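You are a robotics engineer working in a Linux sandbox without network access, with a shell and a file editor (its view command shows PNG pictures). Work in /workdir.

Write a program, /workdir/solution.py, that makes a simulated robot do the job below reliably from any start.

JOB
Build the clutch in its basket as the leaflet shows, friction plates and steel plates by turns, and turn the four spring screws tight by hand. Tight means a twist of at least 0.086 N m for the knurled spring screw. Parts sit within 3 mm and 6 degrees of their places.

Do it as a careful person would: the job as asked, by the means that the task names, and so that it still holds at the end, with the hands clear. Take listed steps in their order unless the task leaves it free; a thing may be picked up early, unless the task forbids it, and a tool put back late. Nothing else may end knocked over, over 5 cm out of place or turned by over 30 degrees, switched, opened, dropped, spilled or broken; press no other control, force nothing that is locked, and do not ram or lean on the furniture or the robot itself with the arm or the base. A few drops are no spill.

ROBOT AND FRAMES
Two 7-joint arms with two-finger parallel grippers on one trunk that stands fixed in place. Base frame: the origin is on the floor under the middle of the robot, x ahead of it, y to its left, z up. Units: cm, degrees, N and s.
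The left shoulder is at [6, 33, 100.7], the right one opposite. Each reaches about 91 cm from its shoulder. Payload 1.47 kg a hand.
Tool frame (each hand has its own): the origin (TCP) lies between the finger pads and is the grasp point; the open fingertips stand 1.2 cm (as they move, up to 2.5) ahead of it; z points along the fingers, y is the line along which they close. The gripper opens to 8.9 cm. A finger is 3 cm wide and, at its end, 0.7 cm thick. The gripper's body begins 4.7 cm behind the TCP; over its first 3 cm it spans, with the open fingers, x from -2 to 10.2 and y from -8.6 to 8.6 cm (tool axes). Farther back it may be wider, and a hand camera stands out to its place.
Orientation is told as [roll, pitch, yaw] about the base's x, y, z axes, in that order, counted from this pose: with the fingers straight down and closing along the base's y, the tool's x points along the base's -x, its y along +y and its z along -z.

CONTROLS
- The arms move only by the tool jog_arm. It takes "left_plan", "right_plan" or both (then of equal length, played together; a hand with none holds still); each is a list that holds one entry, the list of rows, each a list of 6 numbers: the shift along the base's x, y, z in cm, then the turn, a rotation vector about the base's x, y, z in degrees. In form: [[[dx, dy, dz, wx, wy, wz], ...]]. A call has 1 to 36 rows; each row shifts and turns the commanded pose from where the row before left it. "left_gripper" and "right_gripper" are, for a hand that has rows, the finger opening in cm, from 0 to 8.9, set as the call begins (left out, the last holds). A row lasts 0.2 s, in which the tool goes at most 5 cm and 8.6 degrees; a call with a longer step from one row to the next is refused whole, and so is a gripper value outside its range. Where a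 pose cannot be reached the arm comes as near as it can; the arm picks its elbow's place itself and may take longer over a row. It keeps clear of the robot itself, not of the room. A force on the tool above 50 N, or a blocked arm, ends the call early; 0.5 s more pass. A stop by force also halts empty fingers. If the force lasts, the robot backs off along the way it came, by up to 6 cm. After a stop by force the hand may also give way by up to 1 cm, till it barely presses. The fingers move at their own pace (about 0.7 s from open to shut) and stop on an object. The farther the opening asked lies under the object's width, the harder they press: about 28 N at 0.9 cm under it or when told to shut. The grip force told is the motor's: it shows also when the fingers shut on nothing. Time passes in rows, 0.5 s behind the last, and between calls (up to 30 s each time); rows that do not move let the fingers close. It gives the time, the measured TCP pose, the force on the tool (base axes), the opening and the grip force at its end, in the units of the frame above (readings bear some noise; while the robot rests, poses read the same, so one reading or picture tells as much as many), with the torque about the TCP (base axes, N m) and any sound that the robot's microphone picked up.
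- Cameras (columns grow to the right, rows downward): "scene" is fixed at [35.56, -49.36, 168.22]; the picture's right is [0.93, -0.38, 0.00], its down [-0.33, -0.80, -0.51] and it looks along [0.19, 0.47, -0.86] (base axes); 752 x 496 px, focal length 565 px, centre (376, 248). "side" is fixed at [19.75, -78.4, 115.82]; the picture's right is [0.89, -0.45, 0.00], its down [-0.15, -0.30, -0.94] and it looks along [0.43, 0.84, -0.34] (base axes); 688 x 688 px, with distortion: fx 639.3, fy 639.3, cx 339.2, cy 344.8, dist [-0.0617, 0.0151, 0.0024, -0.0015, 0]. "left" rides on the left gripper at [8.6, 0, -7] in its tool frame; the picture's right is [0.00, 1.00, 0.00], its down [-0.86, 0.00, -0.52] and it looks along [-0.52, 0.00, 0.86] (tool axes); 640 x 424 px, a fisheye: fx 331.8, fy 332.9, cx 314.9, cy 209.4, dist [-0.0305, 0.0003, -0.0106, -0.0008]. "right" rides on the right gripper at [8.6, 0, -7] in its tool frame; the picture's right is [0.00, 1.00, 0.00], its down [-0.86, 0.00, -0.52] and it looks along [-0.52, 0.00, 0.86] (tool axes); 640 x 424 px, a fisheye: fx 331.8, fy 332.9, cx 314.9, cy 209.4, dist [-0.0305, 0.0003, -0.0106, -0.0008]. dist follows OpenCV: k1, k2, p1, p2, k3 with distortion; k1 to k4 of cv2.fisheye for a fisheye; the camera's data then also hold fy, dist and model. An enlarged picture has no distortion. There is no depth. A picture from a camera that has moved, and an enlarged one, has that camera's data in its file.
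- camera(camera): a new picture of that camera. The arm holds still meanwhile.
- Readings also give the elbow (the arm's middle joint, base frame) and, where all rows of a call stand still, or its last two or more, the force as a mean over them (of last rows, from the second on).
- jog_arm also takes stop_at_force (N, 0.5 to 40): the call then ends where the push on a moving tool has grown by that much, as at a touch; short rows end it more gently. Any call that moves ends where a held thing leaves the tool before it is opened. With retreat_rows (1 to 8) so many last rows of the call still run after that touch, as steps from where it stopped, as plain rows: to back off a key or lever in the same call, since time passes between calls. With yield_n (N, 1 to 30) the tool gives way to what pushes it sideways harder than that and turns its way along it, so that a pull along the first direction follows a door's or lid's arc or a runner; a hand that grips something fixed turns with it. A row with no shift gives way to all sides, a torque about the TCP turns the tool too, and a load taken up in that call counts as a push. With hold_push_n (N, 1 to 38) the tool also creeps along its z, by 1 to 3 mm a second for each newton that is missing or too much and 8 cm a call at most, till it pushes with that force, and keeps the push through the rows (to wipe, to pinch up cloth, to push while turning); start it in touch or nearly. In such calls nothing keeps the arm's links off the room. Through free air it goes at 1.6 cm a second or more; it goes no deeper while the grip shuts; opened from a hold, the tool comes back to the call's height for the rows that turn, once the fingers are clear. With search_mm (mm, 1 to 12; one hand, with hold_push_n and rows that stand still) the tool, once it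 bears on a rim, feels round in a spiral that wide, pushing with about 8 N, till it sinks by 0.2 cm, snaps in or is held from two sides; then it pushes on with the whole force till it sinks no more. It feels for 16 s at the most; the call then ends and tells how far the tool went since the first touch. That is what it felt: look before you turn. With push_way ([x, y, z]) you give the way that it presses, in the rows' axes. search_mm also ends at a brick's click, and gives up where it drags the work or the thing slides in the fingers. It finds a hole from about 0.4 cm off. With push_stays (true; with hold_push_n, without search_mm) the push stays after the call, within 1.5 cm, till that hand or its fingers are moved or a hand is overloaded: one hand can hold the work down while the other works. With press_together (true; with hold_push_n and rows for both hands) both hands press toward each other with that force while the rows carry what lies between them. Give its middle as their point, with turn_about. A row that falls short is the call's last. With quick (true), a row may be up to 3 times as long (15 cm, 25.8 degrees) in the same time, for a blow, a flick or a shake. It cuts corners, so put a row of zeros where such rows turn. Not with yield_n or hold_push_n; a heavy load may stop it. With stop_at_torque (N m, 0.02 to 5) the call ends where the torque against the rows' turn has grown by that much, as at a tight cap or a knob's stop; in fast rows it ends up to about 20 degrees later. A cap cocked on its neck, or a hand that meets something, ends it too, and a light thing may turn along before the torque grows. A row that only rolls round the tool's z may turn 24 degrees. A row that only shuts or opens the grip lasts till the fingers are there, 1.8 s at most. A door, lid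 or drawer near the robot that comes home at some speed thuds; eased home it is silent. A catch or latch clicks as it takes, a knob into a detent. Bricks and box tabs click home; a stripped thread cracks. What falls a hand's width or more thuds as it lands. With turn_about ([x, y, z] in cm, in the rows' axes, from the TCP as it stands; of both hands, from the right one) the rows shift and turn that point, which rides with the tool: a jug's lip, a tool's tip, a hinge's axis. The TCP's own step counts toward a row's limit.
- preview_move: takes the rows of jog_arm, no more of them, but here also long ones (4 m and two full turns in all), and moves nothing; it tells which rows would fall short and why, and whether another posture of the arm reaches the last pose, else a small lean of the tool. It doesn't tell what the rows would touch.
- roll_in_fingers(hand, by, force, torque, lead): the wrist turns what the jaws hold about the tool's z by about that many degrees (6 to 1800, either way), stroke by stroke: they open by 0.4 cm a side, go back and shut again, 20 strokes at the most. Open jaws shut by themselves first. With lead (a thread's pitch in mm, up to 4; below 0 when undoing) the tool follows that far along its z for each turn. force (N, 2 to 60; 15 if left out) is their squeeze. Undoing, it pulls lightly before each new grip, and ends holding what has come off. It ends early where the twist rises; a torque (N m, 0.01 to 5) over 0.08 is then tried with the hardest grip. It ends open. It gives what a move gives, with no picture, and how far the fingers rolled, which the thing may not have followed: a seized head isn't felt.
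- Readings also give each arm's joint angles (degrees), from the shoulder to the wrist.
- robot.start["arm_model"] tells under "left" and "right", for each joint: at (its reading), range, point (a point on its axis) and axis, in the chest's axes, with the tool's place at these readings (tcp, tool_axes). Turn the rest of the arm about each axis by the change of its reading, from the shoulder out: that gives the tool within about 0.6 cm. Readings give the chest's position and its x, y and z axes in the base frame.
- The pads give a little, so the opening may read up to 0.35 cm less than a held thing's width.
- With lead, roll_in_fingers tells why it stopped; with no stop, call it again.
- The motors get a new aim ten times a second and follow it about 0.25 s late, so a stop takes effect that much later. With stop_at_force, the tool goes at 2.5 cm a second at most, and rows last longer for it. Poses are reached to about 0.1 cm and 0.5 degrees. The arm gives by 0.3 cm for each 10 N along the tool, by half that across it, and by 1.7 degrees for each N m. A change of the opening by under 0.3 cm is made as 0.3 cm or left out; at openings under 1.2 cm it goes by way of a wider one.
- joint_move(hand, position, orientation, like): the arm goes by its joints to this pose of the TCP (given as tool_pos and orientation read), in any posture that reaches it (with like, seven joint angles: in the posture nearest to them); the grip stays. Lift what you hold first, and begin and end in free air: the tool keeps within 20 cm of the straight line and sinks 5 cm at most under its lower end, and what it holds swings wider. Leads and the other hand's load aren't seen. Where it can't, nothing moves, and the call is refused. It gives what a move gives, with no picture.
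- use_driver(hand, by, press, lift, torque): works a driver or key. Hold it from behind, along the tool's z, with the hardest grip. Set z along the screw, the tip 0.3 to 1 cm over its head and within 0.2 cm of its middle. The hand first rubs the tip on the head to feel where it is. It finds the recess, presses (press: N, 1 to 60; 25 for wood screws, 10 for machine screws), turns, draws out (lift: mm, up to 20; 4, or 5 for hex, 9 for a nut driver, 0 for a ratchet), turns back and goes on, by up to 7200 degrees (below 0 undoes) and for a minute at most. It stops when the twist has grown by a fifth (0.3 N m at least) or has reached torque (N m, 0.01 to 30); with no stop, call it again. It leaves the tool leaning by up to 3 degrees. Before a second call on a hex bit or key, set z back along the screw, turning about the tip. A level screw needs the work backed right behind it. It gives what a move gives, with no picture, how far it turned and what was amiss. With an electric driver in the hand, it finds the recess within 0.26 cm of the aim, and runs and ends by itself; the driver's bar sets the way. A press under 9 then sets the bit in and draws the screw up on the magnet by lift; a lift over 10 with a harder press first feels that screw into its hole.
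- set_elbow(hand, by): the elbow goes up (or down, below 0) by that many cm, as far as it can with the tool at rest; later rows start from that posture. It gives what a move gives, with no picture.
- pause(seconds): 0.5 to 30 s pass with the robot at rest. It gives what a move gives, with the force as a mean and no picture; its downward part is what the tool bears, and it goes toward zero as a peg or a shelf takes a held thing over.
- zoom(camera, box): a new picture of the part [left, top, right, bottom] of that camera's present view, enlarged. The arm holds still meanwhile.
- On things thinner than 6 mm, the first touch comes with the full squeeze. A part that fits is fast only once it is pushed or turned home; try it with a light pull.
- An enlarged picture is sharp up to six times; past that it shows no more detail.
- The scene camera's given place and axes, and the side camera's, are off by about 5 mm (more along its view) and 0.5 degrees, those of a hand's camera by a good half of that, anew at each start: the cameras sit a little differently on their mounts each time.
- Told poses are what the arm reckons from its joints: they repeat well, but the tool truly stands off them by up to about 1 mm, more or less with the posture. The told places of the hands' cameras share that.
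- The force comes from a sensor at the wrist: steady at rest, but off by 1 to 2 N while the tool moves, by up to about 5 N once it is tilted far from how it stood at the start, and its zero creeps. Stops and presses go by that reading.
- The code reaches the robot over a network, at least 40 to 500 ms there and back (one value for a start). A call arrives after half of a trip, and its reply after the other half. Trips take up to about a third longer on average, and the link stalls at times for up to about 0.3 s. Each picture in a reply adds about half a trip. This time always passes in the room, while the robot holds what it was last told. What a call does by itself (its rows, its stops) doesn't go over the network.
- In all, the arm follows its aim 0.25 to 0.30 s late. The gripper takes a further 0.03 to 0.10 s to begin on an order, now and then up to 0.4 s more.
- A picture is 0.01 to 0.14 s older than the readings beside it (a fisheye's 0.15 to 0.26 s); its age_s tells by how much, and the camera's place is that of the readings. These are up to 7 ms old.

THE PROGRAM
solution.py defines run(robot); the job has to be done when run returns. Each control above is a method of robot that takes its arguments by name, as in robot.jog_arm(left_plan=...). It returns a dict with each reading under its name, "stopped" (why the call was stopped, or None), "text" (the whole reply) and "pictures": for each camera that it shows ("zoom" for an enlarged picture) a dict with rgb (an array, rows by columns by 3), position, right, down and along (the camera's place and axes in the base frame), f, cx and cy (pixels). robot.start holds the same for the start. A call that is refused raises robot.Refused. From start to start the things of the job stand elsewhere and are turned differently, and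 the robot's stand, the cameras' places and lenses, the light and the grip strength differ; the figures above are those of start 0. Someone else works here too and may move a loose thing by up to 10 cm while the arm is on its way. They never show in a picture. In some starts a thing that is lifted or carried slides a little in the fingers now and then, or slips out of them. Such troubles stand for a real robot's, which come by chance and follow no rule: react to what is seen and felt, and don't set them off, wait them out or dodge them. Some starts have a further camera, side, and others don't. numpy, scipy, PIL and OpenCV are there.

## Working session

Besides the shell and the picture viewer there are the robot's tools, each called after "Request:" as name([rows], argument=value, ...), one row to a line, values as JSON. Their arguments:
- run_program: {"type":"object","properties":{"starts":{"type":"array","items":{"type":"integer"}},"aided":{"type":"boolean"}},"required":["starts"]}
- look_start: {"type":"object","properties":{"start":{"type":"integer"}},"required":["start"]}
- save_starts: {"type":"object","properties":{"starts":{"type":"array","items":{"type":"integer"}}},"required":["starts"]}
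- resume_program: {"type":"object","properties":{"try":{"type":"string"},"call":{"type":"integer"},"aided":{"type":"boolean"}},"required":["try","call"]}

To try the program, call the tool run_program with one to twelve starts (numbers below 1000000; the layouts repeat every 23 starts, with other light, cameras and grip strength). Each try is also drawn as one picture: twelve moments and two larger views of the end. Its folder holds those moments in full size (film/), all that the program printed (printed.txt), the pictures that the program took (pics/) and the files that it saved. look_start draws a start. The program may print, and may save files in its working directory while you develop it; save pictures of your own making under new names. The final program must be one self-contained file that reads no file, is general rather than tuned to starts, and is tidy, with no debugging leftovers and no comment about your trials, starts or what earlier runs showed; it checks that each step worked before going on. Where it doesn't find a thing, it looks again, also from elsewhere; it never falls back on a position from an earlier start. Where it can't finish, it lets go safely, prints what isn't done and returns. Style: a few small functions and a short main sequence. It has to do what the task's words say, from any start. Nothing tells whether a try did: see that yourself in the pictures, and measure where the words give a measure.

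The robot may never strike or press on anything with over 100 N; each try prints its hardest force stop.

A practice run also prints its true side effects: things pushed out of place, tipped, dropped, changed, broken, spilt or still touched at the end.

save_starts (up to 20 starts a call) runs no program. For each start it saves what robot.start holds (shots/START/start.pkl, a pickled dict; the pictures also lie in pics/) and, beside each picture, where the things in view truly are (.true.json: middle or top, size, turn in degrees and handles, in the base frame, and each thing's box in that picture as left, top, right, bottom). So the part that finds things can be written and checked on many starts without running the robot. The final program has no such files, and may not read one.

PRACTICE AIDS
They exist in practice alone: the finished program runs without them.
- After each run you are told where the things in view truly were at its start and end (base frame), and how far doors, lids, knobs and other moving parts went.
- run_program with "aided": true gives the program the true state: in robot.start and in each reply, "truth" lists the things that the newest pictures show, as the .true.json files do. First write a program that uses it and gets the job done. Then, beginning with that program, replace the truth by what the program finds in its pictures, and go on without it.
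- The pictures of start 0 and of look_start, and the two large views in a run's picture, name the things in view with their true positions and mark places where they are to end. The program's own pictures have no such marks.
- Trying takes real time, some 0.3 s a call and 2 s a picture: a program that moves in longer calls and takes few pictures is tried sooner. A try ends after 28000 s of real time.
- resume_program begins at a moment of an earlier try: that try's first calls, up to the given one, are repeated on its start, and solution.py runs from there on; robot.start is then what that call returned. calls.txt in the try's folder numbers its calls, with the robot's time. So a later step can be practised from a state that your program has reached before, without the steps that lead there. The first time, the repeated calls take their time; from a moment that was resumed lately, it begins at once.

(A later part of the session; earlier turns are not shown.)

```bash
cd /workdir; cat src/d_fit.py src/e_parts.py
```

```text
# ---------------------------------------------------------------- fitting models to pictures
# An outline has a row for each of its points: the point and the edge's direction there.
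# A stiffness holds a fit back along and about the fitted thing's own x, y and z.

LOOSE = np.repeat([0.003, 0.0002], 3)
UPRIGHT = np.array([0.003, 0.003, 0.01, 0.05, 0.05, 0.0002])
LYING = np.array([0.03, 0.003, 0.003, 0.0002, 0.01, 0.05])
RESTING = np.repeat([0.05, 0.005], 3)
PINCHED = np.array([0.01, 0.01, 0.01, 0.002, 0.0004, 0.0004])


def arc(radius, angles, centre=(0, 0, 0)):
    angles = np.array(angles, float)
    return np.c_[centre + radius * heading(angles), heading(angles + 90)]


def segment(a, b, count):
    return np.c_[np.linspace(a, b, count), np.tile(unit(np.subtract(b, a)), (count, 1))]


def around(count, *pieces, first=0):
    """Outline pieces, repeated evenly round the z axis."""
    rows = np.vstack(pieces).reshape(-1, 3)
    return np.vstack([apply(pose(turn=Z * (first + 360 * k / count)), rows) for k in range(count)]).reshape(-1, 6)


def solid_outline(cylinders, eye):
    """What shows of a stack of cylinders (bottom, top, radius) from a point: rims and flanks."""
    rows = []
    for low, high, radius in cylinders:
        rows += [arc(radius, np.arange(0, 360, 12 / radius), Z * height) for height in (low, high)]
        flank = np.degrees(np.arccos(min(1, radius / np.hypot(*eye[:2]))))
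        for side in radius * heading(bearing(eye) + np.array([flank, -flank])):
            rows.append(segment(side + Z * low, side + Z * high, int((high - low) / 0.14) + 2)[1:-1])
    rows = np.vstack(rows)
    rays = rows[:, None, :3] + unit(eye - rows[:, None, :3]) * np.arange(0.06, 3, 0.06)[:, None]
    out, up = np.hypot(rays[..., 0], rays[..., 1]), rays[..., 2]
    inside = [(out < radius - 0.02) & (up > low + 0.01) & (up < high - 0.01) for low, high, radius in cylinders]
    return rows[~np.any(inside, axis=(0, 2))]


def find_edges(view, outline, T, reach):
    """Looks across an outline at pose T for the best edge within reach.

    Gives the outline's points that have one and, in the camera's frame, the normals of the
    planes through the camera and those edges.
    """
    seen = inverse(view.pose) @ T
    points, along = apply(seen, outline[:, :3]), outline[:, 3:] @ seen[:3, :3].T
    across, steps = unit(np.cross(along, points)), np.linspace(-reach, reach, 41)
    where = view.pixels(points[:, None] + steps[:, None] * across[:, None]).astype(np.float32)
    profile = cv2.remap(view.tones, where, None, cv2.INTER_LINEAR, borderMode=cv2.BORDER_REPLICATE)
    blur = max(1.5, 30 * seen[2, 3] / view.picture["f"] / reach)
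    contrast = np.linalg.norm(ndimage.gaussian_filter1d(profile, blur, axis=1, order=1, mode="nearest"), axis=2) * blur
    best = (contrast * (1 - 0.5 * (steps / reach) ** 2)).argmax(1)
    found = (contrast.max(1) > 0.016) & (abs(where[:, 20] / view.rgb.shape[1::-1] - 0.5) < 0.49).all(1)
    return outline[found, :3], unit(np.cross(along, points + steps[best, None] * across))[found]


def edge_misses(T, views, edges):
    return np.concatenate([(apply(inverse(view.pose) @ T, points) * normals).sum(1)
                           for view, (points, normals) in zip(views, edges)])


def fit(shape, views, T, reaches, stiffness=LOOSE):
    """Lays a shape on the pictures' edges, from pose T on; gives its pose and the share of its outline that fits.

    The shape gives its outline as seen from a point.
    """
    def residuals(step):
        return np.r_[edge_misses(start @ pose(step[:3], step[3:]), views, edges), np.tile(step * stiffness, 20)]

    start, step = T, np.zeros(6)
    for reach in reaches:
        outlines = [shape(apply(inverse(T), view.pose[:3, 3])) for view in views]
        edges = [find_edges(view, outline, T, reach) for view, outline in zip(views, outlines)]
        step = least_squares(residuals, step, loss="cauchy", f_scale=reach / 5, x_scale=[1, 1, 1, 15, 15, 15],
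                             max_nfev=6).x
        T = start @ pose(step[:3], step[3:])
    return T, np.sum(abs(edge_misses(T, views, edges)) < reach / 2.7) / sum(map(len, outlines))


def best_fit(shape, views, starts, reaches):
    """The best of the fits from several starts, each a pose and a stiffness."""
    return max((fit(shape, views, T, reaches, stiffness) for T, stiffness in starts), key=lambda found: found[1])


# ---------------------------------------------------------------- the clutch and its parts
# The basket's frame stands on the table under its middle. A plate's frame lies in its top
# face, a spring's in its middle, a screw's under its flange; z is their axis, upward when built in.

ALL_ROUND = np.arange(0, 360, 20)
POSTS = 2.7 * heading(np.array([45, 135, 315, 225]))
POST_TOP = 7.4
SPRING_SEATED, SCREW_LOOSE, SCREW_TIGHT = 6.7, 8.45, 7.85
LEAFLET_HALF = 21
BASE_OUTLINE = around(4, segment([8.5, -8, 0.7], [8.5, 8, 0.7], 25))
HUB_OUTLINE = np.vstack([
    around(4, arc(0.316, ALL_ROUND, [2.7, 0, POST_TOP]), arc(0.55, ALL_ROUND, [2.7, 0, POST_TOP]), first=45),
    arc(3.54, np.arange(0, 360, 6), Z * 4.75), arc(1.31, ALL_ROUND, Z * 3.73)])

Grip = namedtuple("Grip", "cost pose width")
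ROUGH = 4
SHUT = -9


def pinches(lean, level, width, aside=0, back=0, cost=0, about=np.eye(4)):
    """The two grips, camera to either side, across a part's axis, with the tool leaning from it toward the part's x.

    The axis passes between the pads at this level, aside of their middle and back from their end.
    """
    tool = about @ pose(Z * level, Y * lean) @ FINGERS_DOWN @ pose([-aside, 0, back - fingertip(width)])
    return [Grip(cost, tool @ pose(turn=Z * roll), width) for roll in (0, 180)]


def end_pinches(leans, level, width, turn=0):
    """Grips from a part's top end; a leaning pad is set aside, so that its low corner stays near that level."""
    return [grip for lean in leans for grip in pinches(
        lean, level + 0.5 * np.tan(np.radians(lean)), width, -0.65 * np.sign(lean), 0, lean / 20, pose(turn=Z * turn))]


def rough_pinches(cylinders):
    """Grips that only serve to move a lying part: at any turn and lean, wherever the pads cover its widest points."""
    corners = np.array([(0, side * radius, z) for *ends, radius in cylinders for z in ends for side in (1, -1)])
    grips = []
    for turn in np.arange(-67.5, 91, 22.5):
        about = pose(turn=Y * 90) @ pose(turn=Z * turn)
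        span = corners @ about[:3, 1]
        touches = np.array([corners[abs(span - end) < 0.02].mean(0) for end in (span.min(), span.max())])
        about[:3, 3], width = touches.mean(0), np.ptp(span)
        for lean, aside, back in lattice(range(-42, 43, 14), (-0.9, -0.6, 0, 0.6, 0.9), (0.4, 0.6, 0.8)):
            pair = pinches(lean, 0, width, aside, back, 0, about)
            x, _, z = apply(inverse(pair[0].pose), touches).T
            cover = min(1.5 - abs(x).max(), fingertip(width) - z.max(), 0.6)
            cost = ROUGH + abs(wrap(turn, 90)) / 30 + abs(lean) / 30 + abs(aside) / 2 + 10 * (0.6 - cover)
            grips += [grip._replace(cost=cost) for grip in pair if cover > 0.2]
    return grips


class Part:
    """A kind of part.

    period: the turn after which it looks the same; side: the hand on whose side it is laid out
    material, band, face: its colour, the radii between which that shows from above, and points that show it
    radius, hull, covers: its size, points round it, and the radii between which it hides the table
    spread: the angle from which it is viewed to either side; least_fit: the share of its outline that must fit
    approach, hold, release: the fingers' opening, told from the grip's width; drops: heights to let it go from
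    """
    least_fit = 0.45

    @cached_property
    def symmetries(self):
        return [pose(turn=Z * turn) for turn in range(0, 360, self.period)]


class Plate(Part):
    """A flat part with a band of its material to be spotted by."""
    radius, spread, drops = 6.1, 16, np.linspace(0, 2.4, 16)
    hull, face = arc(6.1, ALL_ROUND, -Z * 0.8)[:, :3], arc(4.9, range(0, 360, 7))[:, :3]

    def shape(self, eye):
        return self.outline

    def lying(self, point, course):
        return pose(point + Z * self.thickness, Z * course)

    def guesses(self, point, ground):
        return [(pose(point, Z * yaw), LOOSE) for yaw in np.arange(0, self.period, 7.5)]

    def landings(self):
        """Poses, told from its seat, in which it may come to rest there: home, caught all round or on one side."""
        caught = [pose(Z * up, Z * self.period * turn) for up in (0.9, 1.8) for turn in (-0.25, 0, 0.25, 0.5)]
        return [np.eye(4)] + caught + [pose(Z * 0.6, 7 * heading(way)) for way in range(0, 360, 45)]

    def is_loose(self, point):
        """Whether such a part at this point, told in the basket's frame, has not been built in."""
        return np.hypot(*point[:2]) > 3

    def lies_in(self, T):
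        """Whether pose T, told from a seat, is that seat."""
        return np.hypot(*T[:2, 3]) < 0.3 and abs(T[2, 3]) < 0.25 and tilt(T) < 2.5


class Ring(Plate):
    """A plate that is held from inside, by spreading the fingers."""
    approach, hold, release = -1.0, 0.4, -0.4
    band, covers = (4.45, 5.35), (3.75, 6.3)

    def grips(self, height):
        depth = min(height - 0.05, 0.56)
        return [grip for lean in (0, 7, 13) for turn, width in self.holds for grip in pinches(
            lean, -depth - lean / 100, width, cost=lean / 7, about=pose(turn=Z * turn))]


class FrictionPlate(Ring):
    name, material, side, period, thickness = "friction plate", "lining", "left", 45, 0.3
    holds = [(turn, 6.72) for turn in range(0, 45, 5)]
    outline = around(
        8, arc(4.33, np.arange(0, 45, 9)), arc(5.45, (12, 19, 26, 33)), segment([6.04, -0.4, 0], [6.04, 0.4, 0], 2),
        segment([5.6, 0.59, 0], [5.9, 0.59, 0], 3), segment([5.6, -0.59, 0], [5.9, -0.59, 0], 3))


class SteelPlate(Ring):
    name, material, side, period, thickness = "steel plate", "steel", "right", 30, 0.13
    holds = [(0, 6.56), (15, 6.5)]
    outline = around(
        12, arc(5.45, (0, 7.5, 15, 22.5)), arc(4.34, (10, 15, 20)), segment([3.99, -0.15, 0], [3.99, 0.15, 0], 2),
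        segment([4.08, 0.3, 0], [4.24, 0.3, 0], 2), segment([4.08, -0.3, 0], [4.24, -0.3, 0], 2))


class PressurePlate(Plate):
    name, material, side, period, thickness = "pressure plate", "red", "left", 90, 0.75
    approach, hold, release = 1.4, SHUT, 0.35
    band, covers = (4.3, 5.35), (0, 6)
    outline = around(4, arc(5.44, np.arange(0, 90, 5)), arc(0.6, ALL_ROUND, [2.7, 0, 0.05]),
                     arc(0.9, (0, 18, 36, 54, 72), Z * 1.3), first=45)

    def grips(self, height):
        return end_pinches((0, 12, 22), 0.45, 2.2, 45)


class SmallPart(Part):
    """A round part that may stand or lie."""
    radius, spread, period = 1.7, 22, 10
    approach, hold, release = 1.0, SHUT, 0.8
    side, band, covers = "right", (0, 0.9), (0, 1)
    hull = lattice((-1, 1), (-1, 1), (-1.5, 1.1))

    def shape(self, eye):
        return solid_outline(self.cylinders, eye)

    def landings(self):
        leaning = [pose(self.foot, 13 * heading(way)) @ pose(-self.foot) for way in range(0, 360, 60)]
        return [pose(Z * up) for up in (0, -0.6, 0.6)] + leaning

    def is_loose(self, point):
        return np.hypot(*(POSTS - point).T[:2]).min() > 1.2

    def lying(self, point, course):
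        """The pose in which it lies on the ground at this point; its x is up."""
        return frame(point + Z * self.lying_height, heading(course) - Z * self.lying_slope, Z)


class Spring(SmallPart):
    name, material, drops = "spring", "dark", np.linspace(0.3, 0.9, 13)
    least_fit = 0.5
    cylinders = [(-1.05, 1.05, 0.88), (1.04, 1.05, 0.68)]
    face, foot = np.vstack([arc(0.78, ALL_ROUND, Z * height)[:, :3] for height in (-0.8, 1)]), -Z
    lying_height, lying_slope = 0.88, 0
    symmetries = [pose(turn=X * flip) @ pose(turn=Z * turn) for flip in (0, 180) for turn in range(0, 360, 10)]

    def guesses(self, point, ground):
        return ([(pose(middle), UPRIGHT) for middle in (ground + Z * 1.1, point)]
                + [(self.lying(ground, course), LYING) for course in range(-90, 90, 20)])

    def grips(self, height):
        grips = end_pinches((0, 12, 22, 35), 0.25, 1.75) + pinches(90, 0.2, 1.75, -1.5, 0.55, 1)
        return grips + rough_pinches(self.cylinders)

    def lies_in(self, T):
        return np.hypot(*T[:2, 3]) < 0.4 and abs(T[2, 3]) < 0.8 and abs(T[2, 2]) > 0.95


class Screw(SmallPart):
    name, material, drops = "screw", "gold", np.linspace(0, 0.6, 13)
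    cylinders = [(-1.5, 0, 0.27), (0, 0.175, 0.975), (0.175, 1.15, 0.85), (1.14, 1.15, 0.31)]
    lying_height, lying_slope = 0.97, 0.14
    face, foot = np.vstack([arc(0.7, ALL_ROUND, Z * height)[:, :3] for height in (0.3, 0.7)]), -Z * 1.55

    def guesses(self, point, ground):
        return ([(pose(point - Z * down), UPRIGHT) for down in (0.3, 0.7, 1.1)]
                + [(frame(ground + Z * 1.15, -Z), UPRIGHT)]
                + [(self.lying(ground - 0.5 * heading(course), course), LYING) for course in range(0, 360, 15)])

    def grips(self, height):
        """By the head, clear of the flange, which would cock it; or roughly, by the flange, the ends or the shank."""
        grips = end_pinches((0, 12, 22, 35, 45), 0.35, 1.68) + pinches(90, 0.42, 1.68, -1.5, 0.45, 1)
        grips += pinches(94, 0.42, 1.68, -1.5, 0.55, 1.6)
        for lean in (98, 115, 130):
            grips += pinches(lean, 0.35 + 0.53 * np.tan(np.radians(lean - 90)), 1.68, -1.5, 0.7, lean / 40)
        for lean in (98, 115, 130, 145):
            grips += pinches(lean, -0.65, 0.56, 1.0, 0.2, ROUGH + 1)
        return grips + rough_pinches(self.cylinders)

    def lies_in(self, T):
        tip = apply(T, self.foot) - self.foot
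        return np.hypot(*tip[:2]) < 0.35 and tip[2] < 0.3 and tilt(T) < 25


FRICTION, STEEL, PRESSURE, SPRING, SCREW = FrictionPlate(), SteelPlate(), PressurePlate(), Spring(), Screw()
STACK = [(FRICTION, 3.87), (STEEL, 4.0), (FRICTION, 4.32), (STEEL, 4.45), (FRICTION, 4.77), (PRESSURE, 5.5)]
```

```bash
cd /workdir; cat src/f_basket.py src/g_motion.py src/h_search.py
```

```text
# ---------------------------------------------------------------- finding the basket

def level_grid(centre, half, step):
    """A square of points about centre, as a 2D array."""
    ticks = np.arange(-half, half + step / 2, step)
    return lattice(ticks, ticks, [0]).reshape(len(ticks), len(ticks), 3) + centre


def share(image, window):
    """For each place, the mean of an image over a window about it."""
    return cv2.filter2D(image, -1, window / np.float32(window.sum()), borderType=cv2.BORDER_CONSTANT)


def spot_basket(views):
    """The likeliest pose of the basket's square base: not table, with table round it."""
    best, window = (0, None), level_grid(0, 10.4, 0.4)
    for height in np.arange(66, 84.0, 1.5):
        grid = level_grid([58, 5, height + 0.8], 48, 0.4)
        bare = [view.sample(view.shows["table"], grid) for view in views]
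        for yaw in range(-45, 45, 5):
            size = abs(apply(pose(turn=-Z * yaw), window)).max(-1)
            score = sum(share(each, abs(size - 9.2) < 0.7) - share(each, abs(size - 7.6) < 0.7) for each in bare)
            if score.max() > best[0]:
                best = score.max(), pose(grid.reshape(-1, 3)[score.argmax()] - Z * 0.8, Z * yaw)
    return best[1] if best[0] > 0.4 * len(views) else None


def spot_leaflet(views, basket):
    """The middle of the leaflet's foot, in the basket's frame: a strip where the table ends."""
    grid = level_grid(X * 20, 33, 0.3)
    bare = np.max([view.sample(view.shows["table"], apply(basket, grid)) for view in views], axis=0)
    x, y, _ = level_grid(0, 24, 0.3).transpose(2, 0, 1)
    foot = (abs(x - 0.7) < 0.8) & (abs(y) < LEAFLET_HALF)
    score = share(bare, (abs(x) < 1.5) & ~foot) - share(bare, foot)
    return grid.reshape(-1, 3)[np.argmax(score * (abs(grid - X * 20).max(-1) < 10))]


def calibrate(hand, views, guess):
    """Finds the basket, and how the hand's camera truly sits, from pictures of the basket from several sides."""
    starts = [(guess @ pose(shift), UPRIGHT) for shift in lattice((-1, 1), (-1, 1), (-2, 0, 2))]
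    guess = best_fit(lambda eye: BASE_OUTLINE, views, starts, (2, 1.5, 1, 0.7, 0.5))[0]
    told, good, edges = hand.camera, [], []
    for view in views:
        base = fit(lambda eye: BASE_OUTLINE, [view], guess, (1, 0.7, 0.5), UPRIGHT)[0]
        starts = [(base @ pose(shift), UPRIGHT) for shift in lattice((-0.2, 0, 0.2), (-0.2, 0, 0.2), [0])]
        T, quality = best_fit(lambda eye: HUB_OUTLINE, [view], starts, (0.2, 0.12, 0.08))
        if quality > 0.55:
            good.append(view)
            edges.append(find_edges(view, HUB_OUTLINE, T, 0.08))
    if len(good) < 3:
        return False

    def residuals(x):
        hand.camera, hand.basket = told @ pose(x[:3], x[3:6]), frame(guess[:3, 3] + x[6:9], Z, heading(x[9]))
        return np.r_[edge_misses(hand.basket, good, edges), np.tile(x[:6] * 0.04, 200)]

    x = np.r_[np.zeros(9), bearing(guess[:3, 0])]
    for scale in (0.4, 0.04):
        x = least_squares(residuals, x, loss="cauchy", f_scale=scale).x
    return np.mean(abs(residuals(x)[:-1200]) < 0.06) > 0.6


# ---------------------------------------------------------------- moving about the bench

CLUTTER = 3.6
HOVER = 4.5
LINK = 7.5
NO_LOAD = np.zeros((0, 3))
DETOURS = sorted(lattice((0, -15, 15), (0, -3, -7, -12, -20, -30), (0, 20, 40)), key=np.linalg.norm)


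class Bench:
    """What stands fixed on the table, in the basket's frame: the basket with its parts, the leaflet, the wall."""

    def __init__(self):
        self.hands, self.failed = [], []
        self.leaflet, self.pillars = X * 14, np.array([[0, 0, 5.8, 4.8]])
        self.add(5.8 * heading(np.arange(0, 360, 12)), 0.45, 5.45)
        self.add(POSTS, 0.55, POST_TOP)
        self.add(lattice((-7.3, 7.3), (-7.3, 7.3), [0]), 0.8, 1.4)

    def add(self, places, radius, top):
        self.pillars = np.unique(np.vstack([self.pillars, [[x, y, radius, top] for x, y, _ in places]]), axis=0)

    def floor(self, points, margin):
        """How high things reach under these points, or within their margins."""
        x, y, radius, top = self.pillars.T[:, :, None]
        pillars = (top * (np.hypot(points[:, 0] - x, points[:, 1] - y) < radius + margin)).max(0)
        return np.maximum(pillars, 0.8 * (abs(points[:, :2]).max(1) < 8.5 + margin))

    def from_leaflet(self, points):
        """How far these points keep from the leaflet, which leans back, and from the wall behind it."""
        behind, beside, up = (points - self.leaflet).T
        leaflet = np.max([abs(beside) - LEAFLET_HALF, (up - 2 * behind - 1) / np.sqrt(5), up - 27.5], axis=0)
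        return np.minimum(leaflet, 18.5 - behind)


def gap(hand, T, opening, clutter=0, load=NO_LOAD):
    """How much room there is round the gripper and its load with the tool at T, over clutter of this height."""
    points = hand_points(round(opening, 1))
    margin = np.r_[np.maximum(0.1, 0.05 * (-points[:, 2])), np.full(len(load), 0.8)]
    points = apply(inverse(hand.basket) @ T, np.vstack([points, load]))
    least = np.min(np.minimum(points[:, 2] - clutter, hand.bench.from_leaflet(points) - 0.2 - clutter / 3) - margin)
    return least if least < -2 else min(least, np.min(points[:, 2] - margin - hand.bench.floor(points, margin)))


def arm_gap(hand, joint_points):
    """How much room there is round the forearm: to the bench, and to the other arm where that is parked."""
    forearm = np.linspace(joint_points[3], joint_points[5], 5)
    points, mirrored = apply(inverse(hand.basket), forearm), forearm * [1, -1, 1] - hand.shoulder
    over = points[:, 2] - np.maximum(hand.bench.floor(points, LINK), CLUTTER)
    across = mirrored @ heading(-65 * np.sign(hand.shoulder[1])) - LINK
    return np.min([over, hand.bench.from_leaflet(points), across, np.hypot(*mirrored.T[:2]) - 17]) - LINK


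def strain(hand, T, opening, clutter=0):
    """How awkward pose T is for the arm; infinite where it is out of reach or would touch something."""
    stretch = hand.stretch(T)
    joints = hand.solve(T) if stretch < 64 and gap(hand, T, opening, clutter) >= 0 else None
    if joints is None or arm_gap(hand, hand.chain(joints)[2]) < 0:
        return np.inf
    return (joints[6] / 150) ** 2 + (joints[4] / 120) ** 2 + max(0, stretch - 58) / 5


def route(hand, goal, opening, load):
    """Tool poses on a way to these joint angles, joint by joint, with the least detour that keeps clear."""
    start, best = hand.solve(hand.pose), (np.inf, None, None)
    if start is None or abs(start[6] - hand.joints[6]) > 90:
        start = hand.joints
    change = goal - start
    for turn, lift, fold in DETOURS:
        detour = np.array([turn, lift, 0, fold, 0, 0, 0])
        count = int(max(abs(change[3:]).max() / 6.5, np.max(abs(change[:3]) + 4 * abs(detour[:3])) / 3)) + 3
        way = [hand.chain(start + change * s + detour * min(1, 4 * s, 4 - 4 * s)) for s in np.linspace(0, 1, count)]
        gaps = np.array([min(gap(hand, T, opening, CLUTTER, load), arm_gap(hand, points), 0) for T, _, points in way])
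        lacks = np.maximum(np.linspace(gaps[0], gaps[-1], count) - gaps, 0)
        cost = np.linalg.norm(detour) / 20 + lacks.sum()
        best = min(best, (cost, [T for T, _, _ in way[1:-1]], lacks.max()), key=lambda option: option[0])
        if best[0] <= np.linalg.norm(detour) / 20 + 1e-6:
            break
    if best[2] > 2:
        raise Trouble("the arm finds no clear way")
    return best[1]


def swing(hand, T, opening=None, load=NO_LOAD):
    """Takes the tool to pose T through free air."""
    goal = hand.solve(T)
    if goal is None:
        raise Trouble("a pose is out of reach")
    if not hand.follow(route(hand, goal, max(hand.opening, opening or 0), load) + [T], opening, pace=4.8):
        raise Trouble("the arm was stopped on its way")
    hand.right_posture(goal)
    if abs(step_between(hand.pose, T) / np.repeat([0.3, 1], 3)).max() > 1:
        hand.follow([T])
    if distance(hand.pose, T) > 1:
        raise Trouble("the arm fell short")


def park(hand):
    outward = heading(25 * np.sign(hand.shoulder[1]))
    T = frame(hand.shoulder + 40 * outward, -Z, outward)
    if distance(hand.pose, T) > 3:
        swing(hand, T)


def travel(hand, T, opening=None, load=NO_LOAD):
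    """Gets the other arm out of the way, then goes to pose T."""
    for other in hand.bench.hands:
        if other is not hand:
            park(other)
    swing(hand, T, opening, load)


def look_from(hand, point, away, out, across=0, twist=0):
    """Points the open hand at a point from this far away, leaning out and across about so; tells whether it could."""
    about = pose(point, Z * bearing(point - hand.shoulder)) @ pose(turn=X * across)
    changes = lattice((0, 10, -10, 20, -20, 30, -35), (0, 35, -35, 70, -70, 105, -105), [0])
    for more_out, turn, _ in sorted(changes, key=lambda change: abs(change[0]) + abs(change[1]) / 3):
        T = about @ pose(turn=Z * turn) @ pose(turn=-Y * (out + more_out)) @ frame(Z * away, -Z, heading(twist))
        sight = apply(inverse(hand.basket), np.linspace((T @ hand.camera)[:3, 3], point, 12)[:-2])
        if hand.bench.from_leaflet(sight).min() > 1.5 and strain(hand, T, 8.9, CLUTTER + 1) < np.inf:
            with suppress(Trouble):
                travel(hand, T, 8.9)
            return distance(hand.pose, T) < 1
    return False


def lower(hand, T, force=5):
    """Goes to pose T, slowly at the end, unless it is twice stopped by a touch; gives how far it is still off."""
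    for _ in range(2):
        above = hand.pose[2, 3] - T[2, 3]
        heights = np.r_[np.arange(above - 0.5, 1.5, -0.5), np.arange(1.4, -0.1, -0.2)]
        hand.follow([raised(T, height) for height in heights[heights < above]] or [T], stop_at_force=force)
        if distance(hand.pose, T) < 0.3:
            break
    return distance(hand.pose, T)


def rise(hand, height=HOVER):
    return hand.follow([raised(hand.pose, 1), raised(hand.pose, height)], pace=0.8)


# ---------------------------------------------------------------- finding the parts

Found = namedtuple("Found", "hand pose views")


def spot_scores(part, views, grid):
    """For each point of a level grid, how well the part's material fills its band there, and ends there."""
    inner, outer = part.band
    out = np.hypot(*level_grid(0, outer + 1.4, grid[1, 0, 0] - grid[0, 0, 0]).T[:2])
    seen = np.mean([view.sample(view.shows[part.material], grid) for view in views], axis=0) ** 2
    return share(seen, (out >= inner) & (out <= outer)) - 1.5 * share(seen, abs(out - outer - 1) < 0.3)


def on_bench(hand, points):
    """The places on the bench that lie under these points."""
    told = apply(inverse(hand.basket), points.reshape(-1, 3))
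    near = abs(told[:, :2]).max(1) < 8.5
    told[:, 2] = 0
    told[near, 2] = np.minimum(hand.bench.floor(told[near], 0), 5.5)
    return apply(hand.basket, told).reshape(points.shape)


def candidates(part, view):
    """The places in an overview where a loose part seems to lie, the likeliest first; none behind a built one."""
    hand = view.hand
    grid = on_bench(hand, level_grid(hand.basket[:3, 3], 66, 0.25)) + Z * 1.4
    score = ndimage.gaussian_filter(spot_scores(part, [view], grid), 1)
    peaks = (score == ndimage.maximum_filter(score, 9)) & (score > 0.22)
    bench = view.sample(view.shows["table"], grid) + (grid[..., 2] > hand.basket[2, 3] + 2)
    peaks &= ndimage.uniform_filter(bench, int(8 * part.radius) + 16) > 0.3
    peaks &= np.hypot(*(grid - view.pose[:3, 3]).T[:2]).T < 40
    places = grid[peaks][np.argsort(-score[peaks])]
    eye, *told = apply(inverse(hand.basket), np.vstack([view.pose[:3, 3], places]))
    sights = [np.linspace(point, point + (eye - point) * (9 - point[2]) / (eye - point)[2], 12) for point in told]
    return [place for place, sight in zip(places, sights)
            if hand.bench.from_leaflet(sight[0]) > 0 and all(map(part.is_loose, sight))]


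def showing(part, views, T):
    """The share of a part's face at pose T that shows its material."""
    return np.mean([view.sample(view.shows[part.material], apply(T, part.face)[None]) for view in views])


def close_views(hand, point, radius, spread):
    """Enlarged pictures of a place from two sides, as far as the hand can get there."""
    sides = spread * np.array([1, -1, 0, 2, -2])
    views = (hand.look(point, radius) for across in sides if look_from(hand, point, 11, 24, across))
    return list(itertools.islice(views, 2))


def make_out(part, views, point, starts=()):
    """The pose of the part that close views show near a point, or None."""
    grids = np.array([level_grid(point + Z * height, part.radius + 3.5, 0.12) for height in np.arange(-1, 2.6, 0.25)])
    scores = np.array([spot_scores(part, views, grid) for grid in grids]) * (np.hypot(*(grids - point).T[:2]).T < 2.2)
    if scores.max() > 0.15:
        middle = grids.reshape(-1, 3)[scores.argmax()]
        starts = [*starts, *part.guesses(middle, on_bench(views[0].hand, middle))]
    if starts:
        T, quality = best_fit(part.shape, views, starts, (0.4, 0.3, 0.2, 0.12, 0.08))
        return T if quality > part.least_fit and showing(part, views, T) > 0.3 else None


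def inspect(hand, part, point, starts=()):
    """Looks closely from two sides for the part near a point; gives what it found, or None."""
    views = close_views(hand, point, part.radius + 2.5, part.spread)
    T = make_out(part, views, point, starts) if views else None
    return None if T is None else Found(hand, T, views + [hand.look()])


def overview(hand, x=10, y=24):
    """A picture from high over a place, told from the basket, on the hand's own side; None where it can't get there."""
    place = apply(hand.basket, np.array([x, y * np.sign(hand.shoulder[1]), 0]))
    return hand.look() if look_from(hand, place, 30, 28) else None


def overviews(hand):
    """Yields pictures of one stretch of the table after another, and at last of the basket's base."""
    for x, y in ((10, 24), (24, 32), (-2, 4), (4, 42)):
        yield from filter(None, [overview(hand, x, y)])
    yield from close_views(hand, apply(hand.basket, Z * 6), 12, 22)


def search(bench, part):
    """Yields the loose parts of a kind as it finds them, first on the side where they belong."""
    for hand in sorted(bench.hands, key=lambda hand: hand.side != part.side):
        tried = []
        for view in overviews(hand):
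            for point in candidates(part, view)[:6]:
                if all(np.linalg.norm(point - other) > 2 for other in tried):
                    tried.append(point)
                    found = inspect(hand, part, point)
                    if found and part.is_loose(apply(inverse(hand.basket), found.pose[:3, 3])):
                        yield found
```

```bash
cd /workdir; cat src/i_handle.py src/j_main.py
```

```text
# ---------------------------------------------------------------- choosing a grip

Plan = namedtuple("Plan", "cost hand pose grip goal")
NO_PLAN = Plan(np.inf, None, None, None, None)
EASY = 6


def cheapest(plans):
    return min(plans, key=lambda plan: plan.cost, default=NO_PLAN)


def room_in(clear, step):
    """For each place of a grid, how far it is from the edge of the clear places; below zero outside them."""
    clear = ndimage.binary_closing(clear, iterations=2)
    return step * (ndimage.distance_transform_edt(clear) - ndimage.distance_transform_edt(~clear))


def surroundings(part, found):
    """Maps of the room round a part: between all things, and over the flat ones."""
    grid = level_grid(found.pose[:3, 3] * [1, 1, 0] + Z * found.hand.basket[2, 3], 15, 0.15)
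    out = np.hypot(*level_grid(0, 15, 0.15).T[:2])
    known = (out >= part.covers[0]) & (out < part.covers[1])
    known |= abs(apply(inverse(found.hand.basket), grid)[..., :2]).max(-1) < 8.8

    def seen(material, height):
        return np.max([view.sample(view.shows[material], grid + Z * height) for view in found.views], axis=0) > 0.5

    return (room_in(known | seen("table", 0.7) & seen("table", 1.4), 0.15),
            room_in(known | seen("table", 2) | seen("flat", 2), 0.15))


def crowding(found, rooms, T, opening):
    """How near the low parts of the gripper at pose T come to the things round a part."""
    points = apply(T, hand_points(round(opening, 1)))
    height = points[:, 2] - found.hand.basket[2, 3]
    x, y = np.clip((points - found.pose[:3, 3]).T[:2] / 0.15 + 100.5, 0, 200).astype(int)
    room = np.where(height < 2.3, rooms[0][x, y], rooms[1][x, y])
    return np.max(np.maximum(0.45 - room, 0) * np.select([height < 1.6, height < CLUTTER], [10, 4]))


def awkwardness(hand, T, opening):
    """The strain at pose T and over it, and more where something went wrong near that pose before."""
    cost = strain(hand, T, opening)
    if cost < np.inf:
        cost = max(cost, strain(hand, raised(T, HOVER), opening))
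    apart = [np.linalg.norm(step_between(T, other) / np.repeat([4, 25], 3)) for other in hand.bench.failed]
    return cost + 3 * np.exp(np.negative(apart)).sum()


def letting_go(hand, part, grip, goals):
    """The cheapest of the goals at which a part in this grip can be let go: its cost, and the part's pose then."""
    best, opening = (np.inf, None), grip.width + part.release
    for cost, goal in goals:
        T = hand.basket @ goal @ grip.pose
        in_reach = cost < best[0] and T[2, 2] < 0.2 and hand.stretch(T) < 64
        if in_reach and gap(hand, raised(T, part.drops[-1]), opening) >= 0:
            drop = next(drop for drop in part.drops if gap(hand, raised(T, drop), opening) >= 0)
            cost += drop + awkwardness(hand, raised(T, drop), opening)
            best = min(best, (cost, raised(goal, drop)), key=lambda option: option[0])
    return best


def plan(part, found, goals, roughest=np.inf):
    """The cheapest way for the hand that found a part to take it to one of the goals."""
    hand, rooms, options, best = found.hand, surroundings(part, found), [], NO_PLAN
    grips = [grip for grip in part.grips(found.pose[2, 3] - hand.basket[2, 3]) if grip.cost < roughest]
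    for (number, grip), T in itertools.product(enumerate(grips), found.pose @ part.symmetries):
        tool, opening = T @ grip.pose, grip.width + part.approach
        sunk = max(0, -0.09 - gap(hand, tool, opening)) if tool[2, 2] < -0.55 and hand.stretch(tool) < 64 else np.inf
        if sunk < 0.25:
            cost = grip.cost + sunk * (6 if grip.cost < ROUGH else 12) + crowding(found, rooms, tool, opening)
            options.append((cost, number, raised(T, sunk)))
    ending = lru_cache(None)(lambda number: letting_go(hand, part, grips[number], goals))
    for cost, number, T in sorted(options, key=lambda option: option[0]):
        grip = grips[number]
        if cost < best.cost:
            cost += awkwardness(hand, raised(T @ grip.pose, 0.1), grip.width + part.approach)
        if cost < best.cost:
            best = cheapest([best, Plan(cost + ending(number)[0], hand, T, grip, ending(number)[1])])
    return best


def free_goals(hand, part):
    """Places on the bare table to lay a part on and take it up again with ease; its top points away from the arm."""
    view, goals = overview(hand), []
    if view is None:
        return goals
    grid = level_grid(hand.basket[:3, 3] + Z * 0.7, 60, 0.4)
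    room = room_in(view.sample(view.shows["table"], grid) > 0.5, 0.4) - part.radius
    costs = np.maximum(3.5 - room, 0) + abs(np.hypot(*(grid - hand.shoulder).T[:2]).T - 52) / 10 + 9 * (room < 1)
    while len(goals) < 24 and costs.min() < 5:
        place = grid.reshape(-1, 3)[costs.argmin()] - Z * 0.7
        course = bearing(place - hand.shoulder)
        cost = costs.min() + awkwardness(hand, frame(place + 4 * (Z + heading(course)), -Z, heading(course)), 3)
        if cost < np.inf:
            goals += [(cost + abs(turn) / 120, inverse(hand.basket) @ part.lying(place, course + turn))
                      for turn in range(-180, 180, 30)]
        costs[np.hypot(*(grid - place).T[:2]).T < 8] = np.inf
    return goals


def plans(part, found, seat):
    """Yields ways to a part's seat for one hand, then the other; then ways to a handier place, which cost more."""
    seats = [(0, T) for T in seat @ part.symmetries]
    yield plan(part, found, seats, ROUGH)
    other = next(hand for hand in found.hand.bench.hands if hand is not found.hand)
    point = found.pose[:3, 3]
    also = other.stretch(frame(point, -Z)) < 64 and inspect(other, part, point, [(found.pose, LOOSE)])
    if also:
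        yield plan(part, also, seats, ROUGH)
    for each in filter(None, () if isinstance(part, Ring) else (found, also)):
        yield plan(part, each, free_goals(each.hand, part))


def choose(part, finds, seat):
    """The first easy way to bring on one of the parts that are found, or else the cheapest."""
    best = NO_PLAN
    for found in finds:
        for option in plans(part, found, seat):
            best = cheapest([best, option])
            if best.cost < EASY:
                return best
        if best.cost < EASY + ROUGH:
            break
    if best is NO_PLAN:
        raise Trouble(f"no {part.name} is to be seen where it can be gripped")
    return best


# ---------------------------------------------------------------- picking and placing

def refit(hand, part, held):
    """Looks at a plate in the hand, which may have shifted there, and gives its pose in the tool frame."""
    if isinstance(part, SmallPart):
        return held
    T = hand.pose @ held
    view = hand.look(T[:3, 3], part.radius + 1.2)
    near, far = (0.15, 0.1, 0.08), (0.5, 0.3, 0.2, 0.12, 0.08)
    T, quality = max((fit(part.shape, [view], T, reaches, PINCHED) for reaches in (near, far)), key=lambda f: f[1])
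    if quality < 0.5 or showing(part, [view], T) < 0.3:
        raise Trouble(f"the {part.name} is not in the hand as it should be")
    return inverse(hand.pose) @ T


def pinched(held):
    """The pose in the tool frame that a round part takes when the pads close on it."""
    x, _, z, origin = held[:3].T
    if abs(z[1]) > 0.7:
        return held
    return frame(origin * [1, 0, 1], z * [1, 0, 1], x)


def reach_for(hand, part, T, grip):
    """Brings the hand over a part and makes sure that it still lies at pose T; gives the picture."""
    travel(hand, raised(T @ grip.pose, HOVER), grip.width + part.approach)
    view = hand.look(T[:3, 3], part.radius + 1.2)
    if fit(part.shape, [view], T, (0.2, 0.15, 0.1), RESTING)[1] < 0.4 or showing(part, [view], T) < 0.3:
        raise Trouble(f"the {part.name} has been moved")
    return view


def way_out(part, T, view):
    """The shift that draws a ring out from under the pressure plate, where that lies on its edge."""
    rim = arc(6.2, range(0, 360, 3))[:, :3]
    covered = view.sample(view.shows["red"], apply(T, rim)[None])[0] > 0.5
    if isinstance(part, Ring) and covered.any():
        return -1.5 * unit(T[:3, :3] @ rim[covered].mean(0))
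    return np.zeros(3)


def pick(hand, part, T, grip, aside):
    """Takes up the part at pose T from over it, first a little aside; gives its pose in the tool frame."""
    if lower(hand, T @ grip.pose) > 0.3:
        raise Trouble(f"the fingers met something on their way to the {part.name}")
    hand.set_fingers(grip.width + part.hold)
    if part.hold == SHUT and not (grip.width - 0.3 if grip.cost < ROUGH else 0.25) < hand.opening < grip.width + 0.3:
        raise Trouble(f"the grip on the {part.name} is {hand.opening} cm wide")
    held = inverse(hand.pose) @ T
    path = [pose(shift) @ hand.pose for shift in (Z * 0.5, Z * 0.7 + aside, Z * HOVER + aside)]
    if not hand.follow(path, pace=0.8):
        raise Trouble(f"the {part.name} did not come up")
    return refit(hand, part, pinched(held) if isinstance(part, SmallPart) else held)


def place(hand, part, held, goal):
    """Brings a held part to a goal in the basket's frame."""
    onto_post = np.hypot(*goal[:2, 3]) < 5 and not isinstance(part, Ring)
    goal = hand.basket @ goal
    travel(hand, raised(goal @ inverse(held), HOVER), load=apply(held, part.hull))
    end = goal @ inverse(refit(hand, part, held))
    hand.follow([raised(end, HOVER - 1)], pace=0.5)
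    if lower(hand, end, 4) > 0.3 and onto_post:
        hand.jog(np.zeros((5, 6)), hold_push_n=5, search_mm=4, push_way=[0, 0, -1])
        if hand.pose[2, 3] - end[2, 3] > 0.3 or distance(hand.pose, end) > 1:
            raise Trouble(f"the {part.name} does not go onto its post")


def put_back(hand, T, open_width):
    """Sets whatever the hand holds down again where it was taken up, with the tool at T."""
    holding = hand.opening > 0.25 and abs(hand.opening - open_width) > 0.4
    if holding and distance(hand.pose, T) > 0.5:
        if distance(hand.pose, raised(T, HOVER)) > HOVER:
            rise(hand)
            with suppress(Trouble):
                travel(hand, raised(T, HOVER))
        lower(hand, T)


def move(part, plan):
    """Carries out a plan. Where that fails, it puts the part back and notes the pose that failed."""
    _, hand, T, grip, goal = plan
    trying = T @ grip.pose
    view = reach_for(hand, part, T, grip)
    try:
        held = pick(hand, part, T, grip, way_out(part, T, view))
        trying = hand.basket @ goal @ grip.pose
        place(hand, part, held, goal)
    except Trouble:
        hand.bench.failed.append(trying)
        put_back(hand, T @ grip.pose, grip.width + part.approach)
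        raise
    finally:
        hand.set_fingers(grip.width + part.release)
        rise(hand)


# ---------------------------------------------------------------- the job

def find_basket(bench):
    """Finds the basket and the leaflet roughly, from where the hands stand or from farther to the sides."""
    views = [hand.first_view for hand in bench.hands]
    for _ in range(3):
        guess = spot_basket(views)
        if guess is not None:
            bench.leaflet = spot_leaflet(views, guess)
            return guess
        for hand in bench.hands:
            hand.follow([pose([-3, 6 * np.sign(hand.shoulder[1]), 4]) @ hand.pose])
        views = [hand.look() for hand in bench.hands]
    raise Trouble("the basket is not to be seen")


def gauge(hand, guess):
    """Looks at the basket from several sides, to find it exactly and to gauge the hand's camera on it."""
    hub, views, side = apply(guess, Z * 4), [], np.sign(hand.shoulder[1])
    out = np.clip(1.6 * (np.hypot(*(hub - hand.shoulder)[:2]) - 60), 0, 30)
    for away in (13, 11, 16):
        ways = [(away + 4, out), (away, out, 0, 110), (away, out, 0, -110),
                (away, out + 25), (away, out + 5, -30 * side)]
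        views += [hand.look(hub, 10) for way in ways if look_from(hand, hub, *way)]
        if calibrate(hand, views, guess):
            return
    raise Trouble("the basket is not clear to see")


def survey(bench):
    left, right = bench.hands
    left.basket = right.basket = find_basket(bench)
    views = []
    for hand in bench.hands:
        gauge(hand, left.basket)
        views.append(overview(hand) or hand.first_view)
    bench.leaflet = spot_leaflet(views, left.basket)


def check(bench, part, goal):
    """Looks how a part has come to rest that was to go to a goal in the basket's frame, first with the nearer hand."""
    for hand in sorted(bench.hands, key=lambda hand: distance(hand.pose, hand.basket @ goal)):
        T = hand.basket @ goal
        found = inspect(hand, part, T[:3, 3], [(T @ landing, LOOSE) for landing in part.landings()])
        if found:
            return found


def build_in(bench, part, seat, look_first=False):
    """Sees to it that a part sits in its seat; gives how high it sits. Both are told in the basket's frame."""
    goal, bench.failed = seat, []
    for _ in range(12):
        try:
            found = look_first and check(bench, part, goal)
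            if found and part.lies_in(inverse(found.hand.basket @ seat) @ found.pose):
                return found.pose[2, 3] - found.hand.basket[2, 3]
            plan = choose(part, [found] if found else search(bench, part), seat)
            look_first, goal = True, plan.goal if distance(plan.goal, seat) > 5 else seat
            move(part, plan)
        except Trouble as trouble:
            print(f"{trouble}; looking again")
            goal = seat
    raise Trouble(f"a {part.name} is not in its place")


def roll(hand, torque):
    """Turns the screw between the fingers; tells whether its twist rose to this torque."""
    for _ in range(4):
        reply = hand.read(hand.call("roll_in_fingers", hand=hand.side, by=1800, force=15, torque=torque, lead=1))
        if "stopped" in reply["text"]:
            return "rose to the torque" in reply["text"]
    return False


def tighten(bench, place):
    """Turns the screw that stands at this place; tells whether it got tight."""
    grips = [pose(place, Z * turn) @ pinches(0, 0.35, 1.7)[0].pose for turn in (45, 135, 225, 315)]
    ways = [(hand, hand.basket @ grip) for hand in bench.hands for grip in grips]
    hand, T = min(ways, key=lambda way: strain(way[0], raised(way[1], HOVER), 3.6))
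    try:
        travel(hand, raised(T, HOVER), 3.6)
        return lower(hand, T) < 0.4 and roll(hand, 0.12) and roll(hand, 0.14)
    except Trouble as trouble:
        print(f"{trouble}; trying again")
        return False
    finally:
        hand.set_fingers(3)
        rise(hand)


def lay_plate(bench, part, top):
    build_in(bench, part, pose(Z * top))
    if part is PRESSURE:
        bench.add([0 * Z], 5.8, 5.6)
        bench.add([0 * Z], 1.1, 6.85)


def set_spring(bench, post, look_first=False):
    build_in(bench, SPRING, pose(post + Z * SPRING_SEATED), look_first)
    bench.add([post], 0.9, 7.85)


def set_screw(bench, post, *later_posts):
    """Makes sure that the bare springs still sit, puts a screw in and turns it down till it is tight."""
    for bare in (post, *later_posts):
        set_spring(bench, bare, look_first=True)
    seat = pose(post + Z * (SCREW_LOOSE + 0.05))
    height = build_in(bench, SCREW, seat)
    for _ in range(4):
        tight = tighten(bench, post + Z * np.clip(height, SCREW_TIGHT, SCREW_LOOSE))
        height = build_in(bench, SCREW, seat, look_first=True)
        if tight and height < SCREW_TIGHT + 0.3:
            bench.add([post], 1, 9)
            return
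    raise Trouble("a screw is not tight")


def run(robot):
    bench = Bench()
    bench.hands = [Hand(robot, side, bench) for side in ("left", "right")]
    to_do = [("finding the basket", survey, ())]
    to_do += [(part.name, lay_plate, (part, top)) for part, top in STACK]
    to_do += [(f"spring {n + 1}", set_spring, [POSTS[n]]) for n in range(4)]
    to_do += [(f"screw {n + 1}", set_screw, POSTS[n:]) for n in range(4)]
    try:
        while to_do:
            _, step, arguments = to_do[0]
            step(bench, *arguments)
            del to_do[0]
        print("The clutch is built and its four screws are tight.")
    except Trouble as trouble:
        print(f"Giving up: {trouble}. Not done: {', '.join(name for name, _, _ in to_do)}.")
    for hand in bench.hands:
        with suppress(Trouble):
            park(hand)
```

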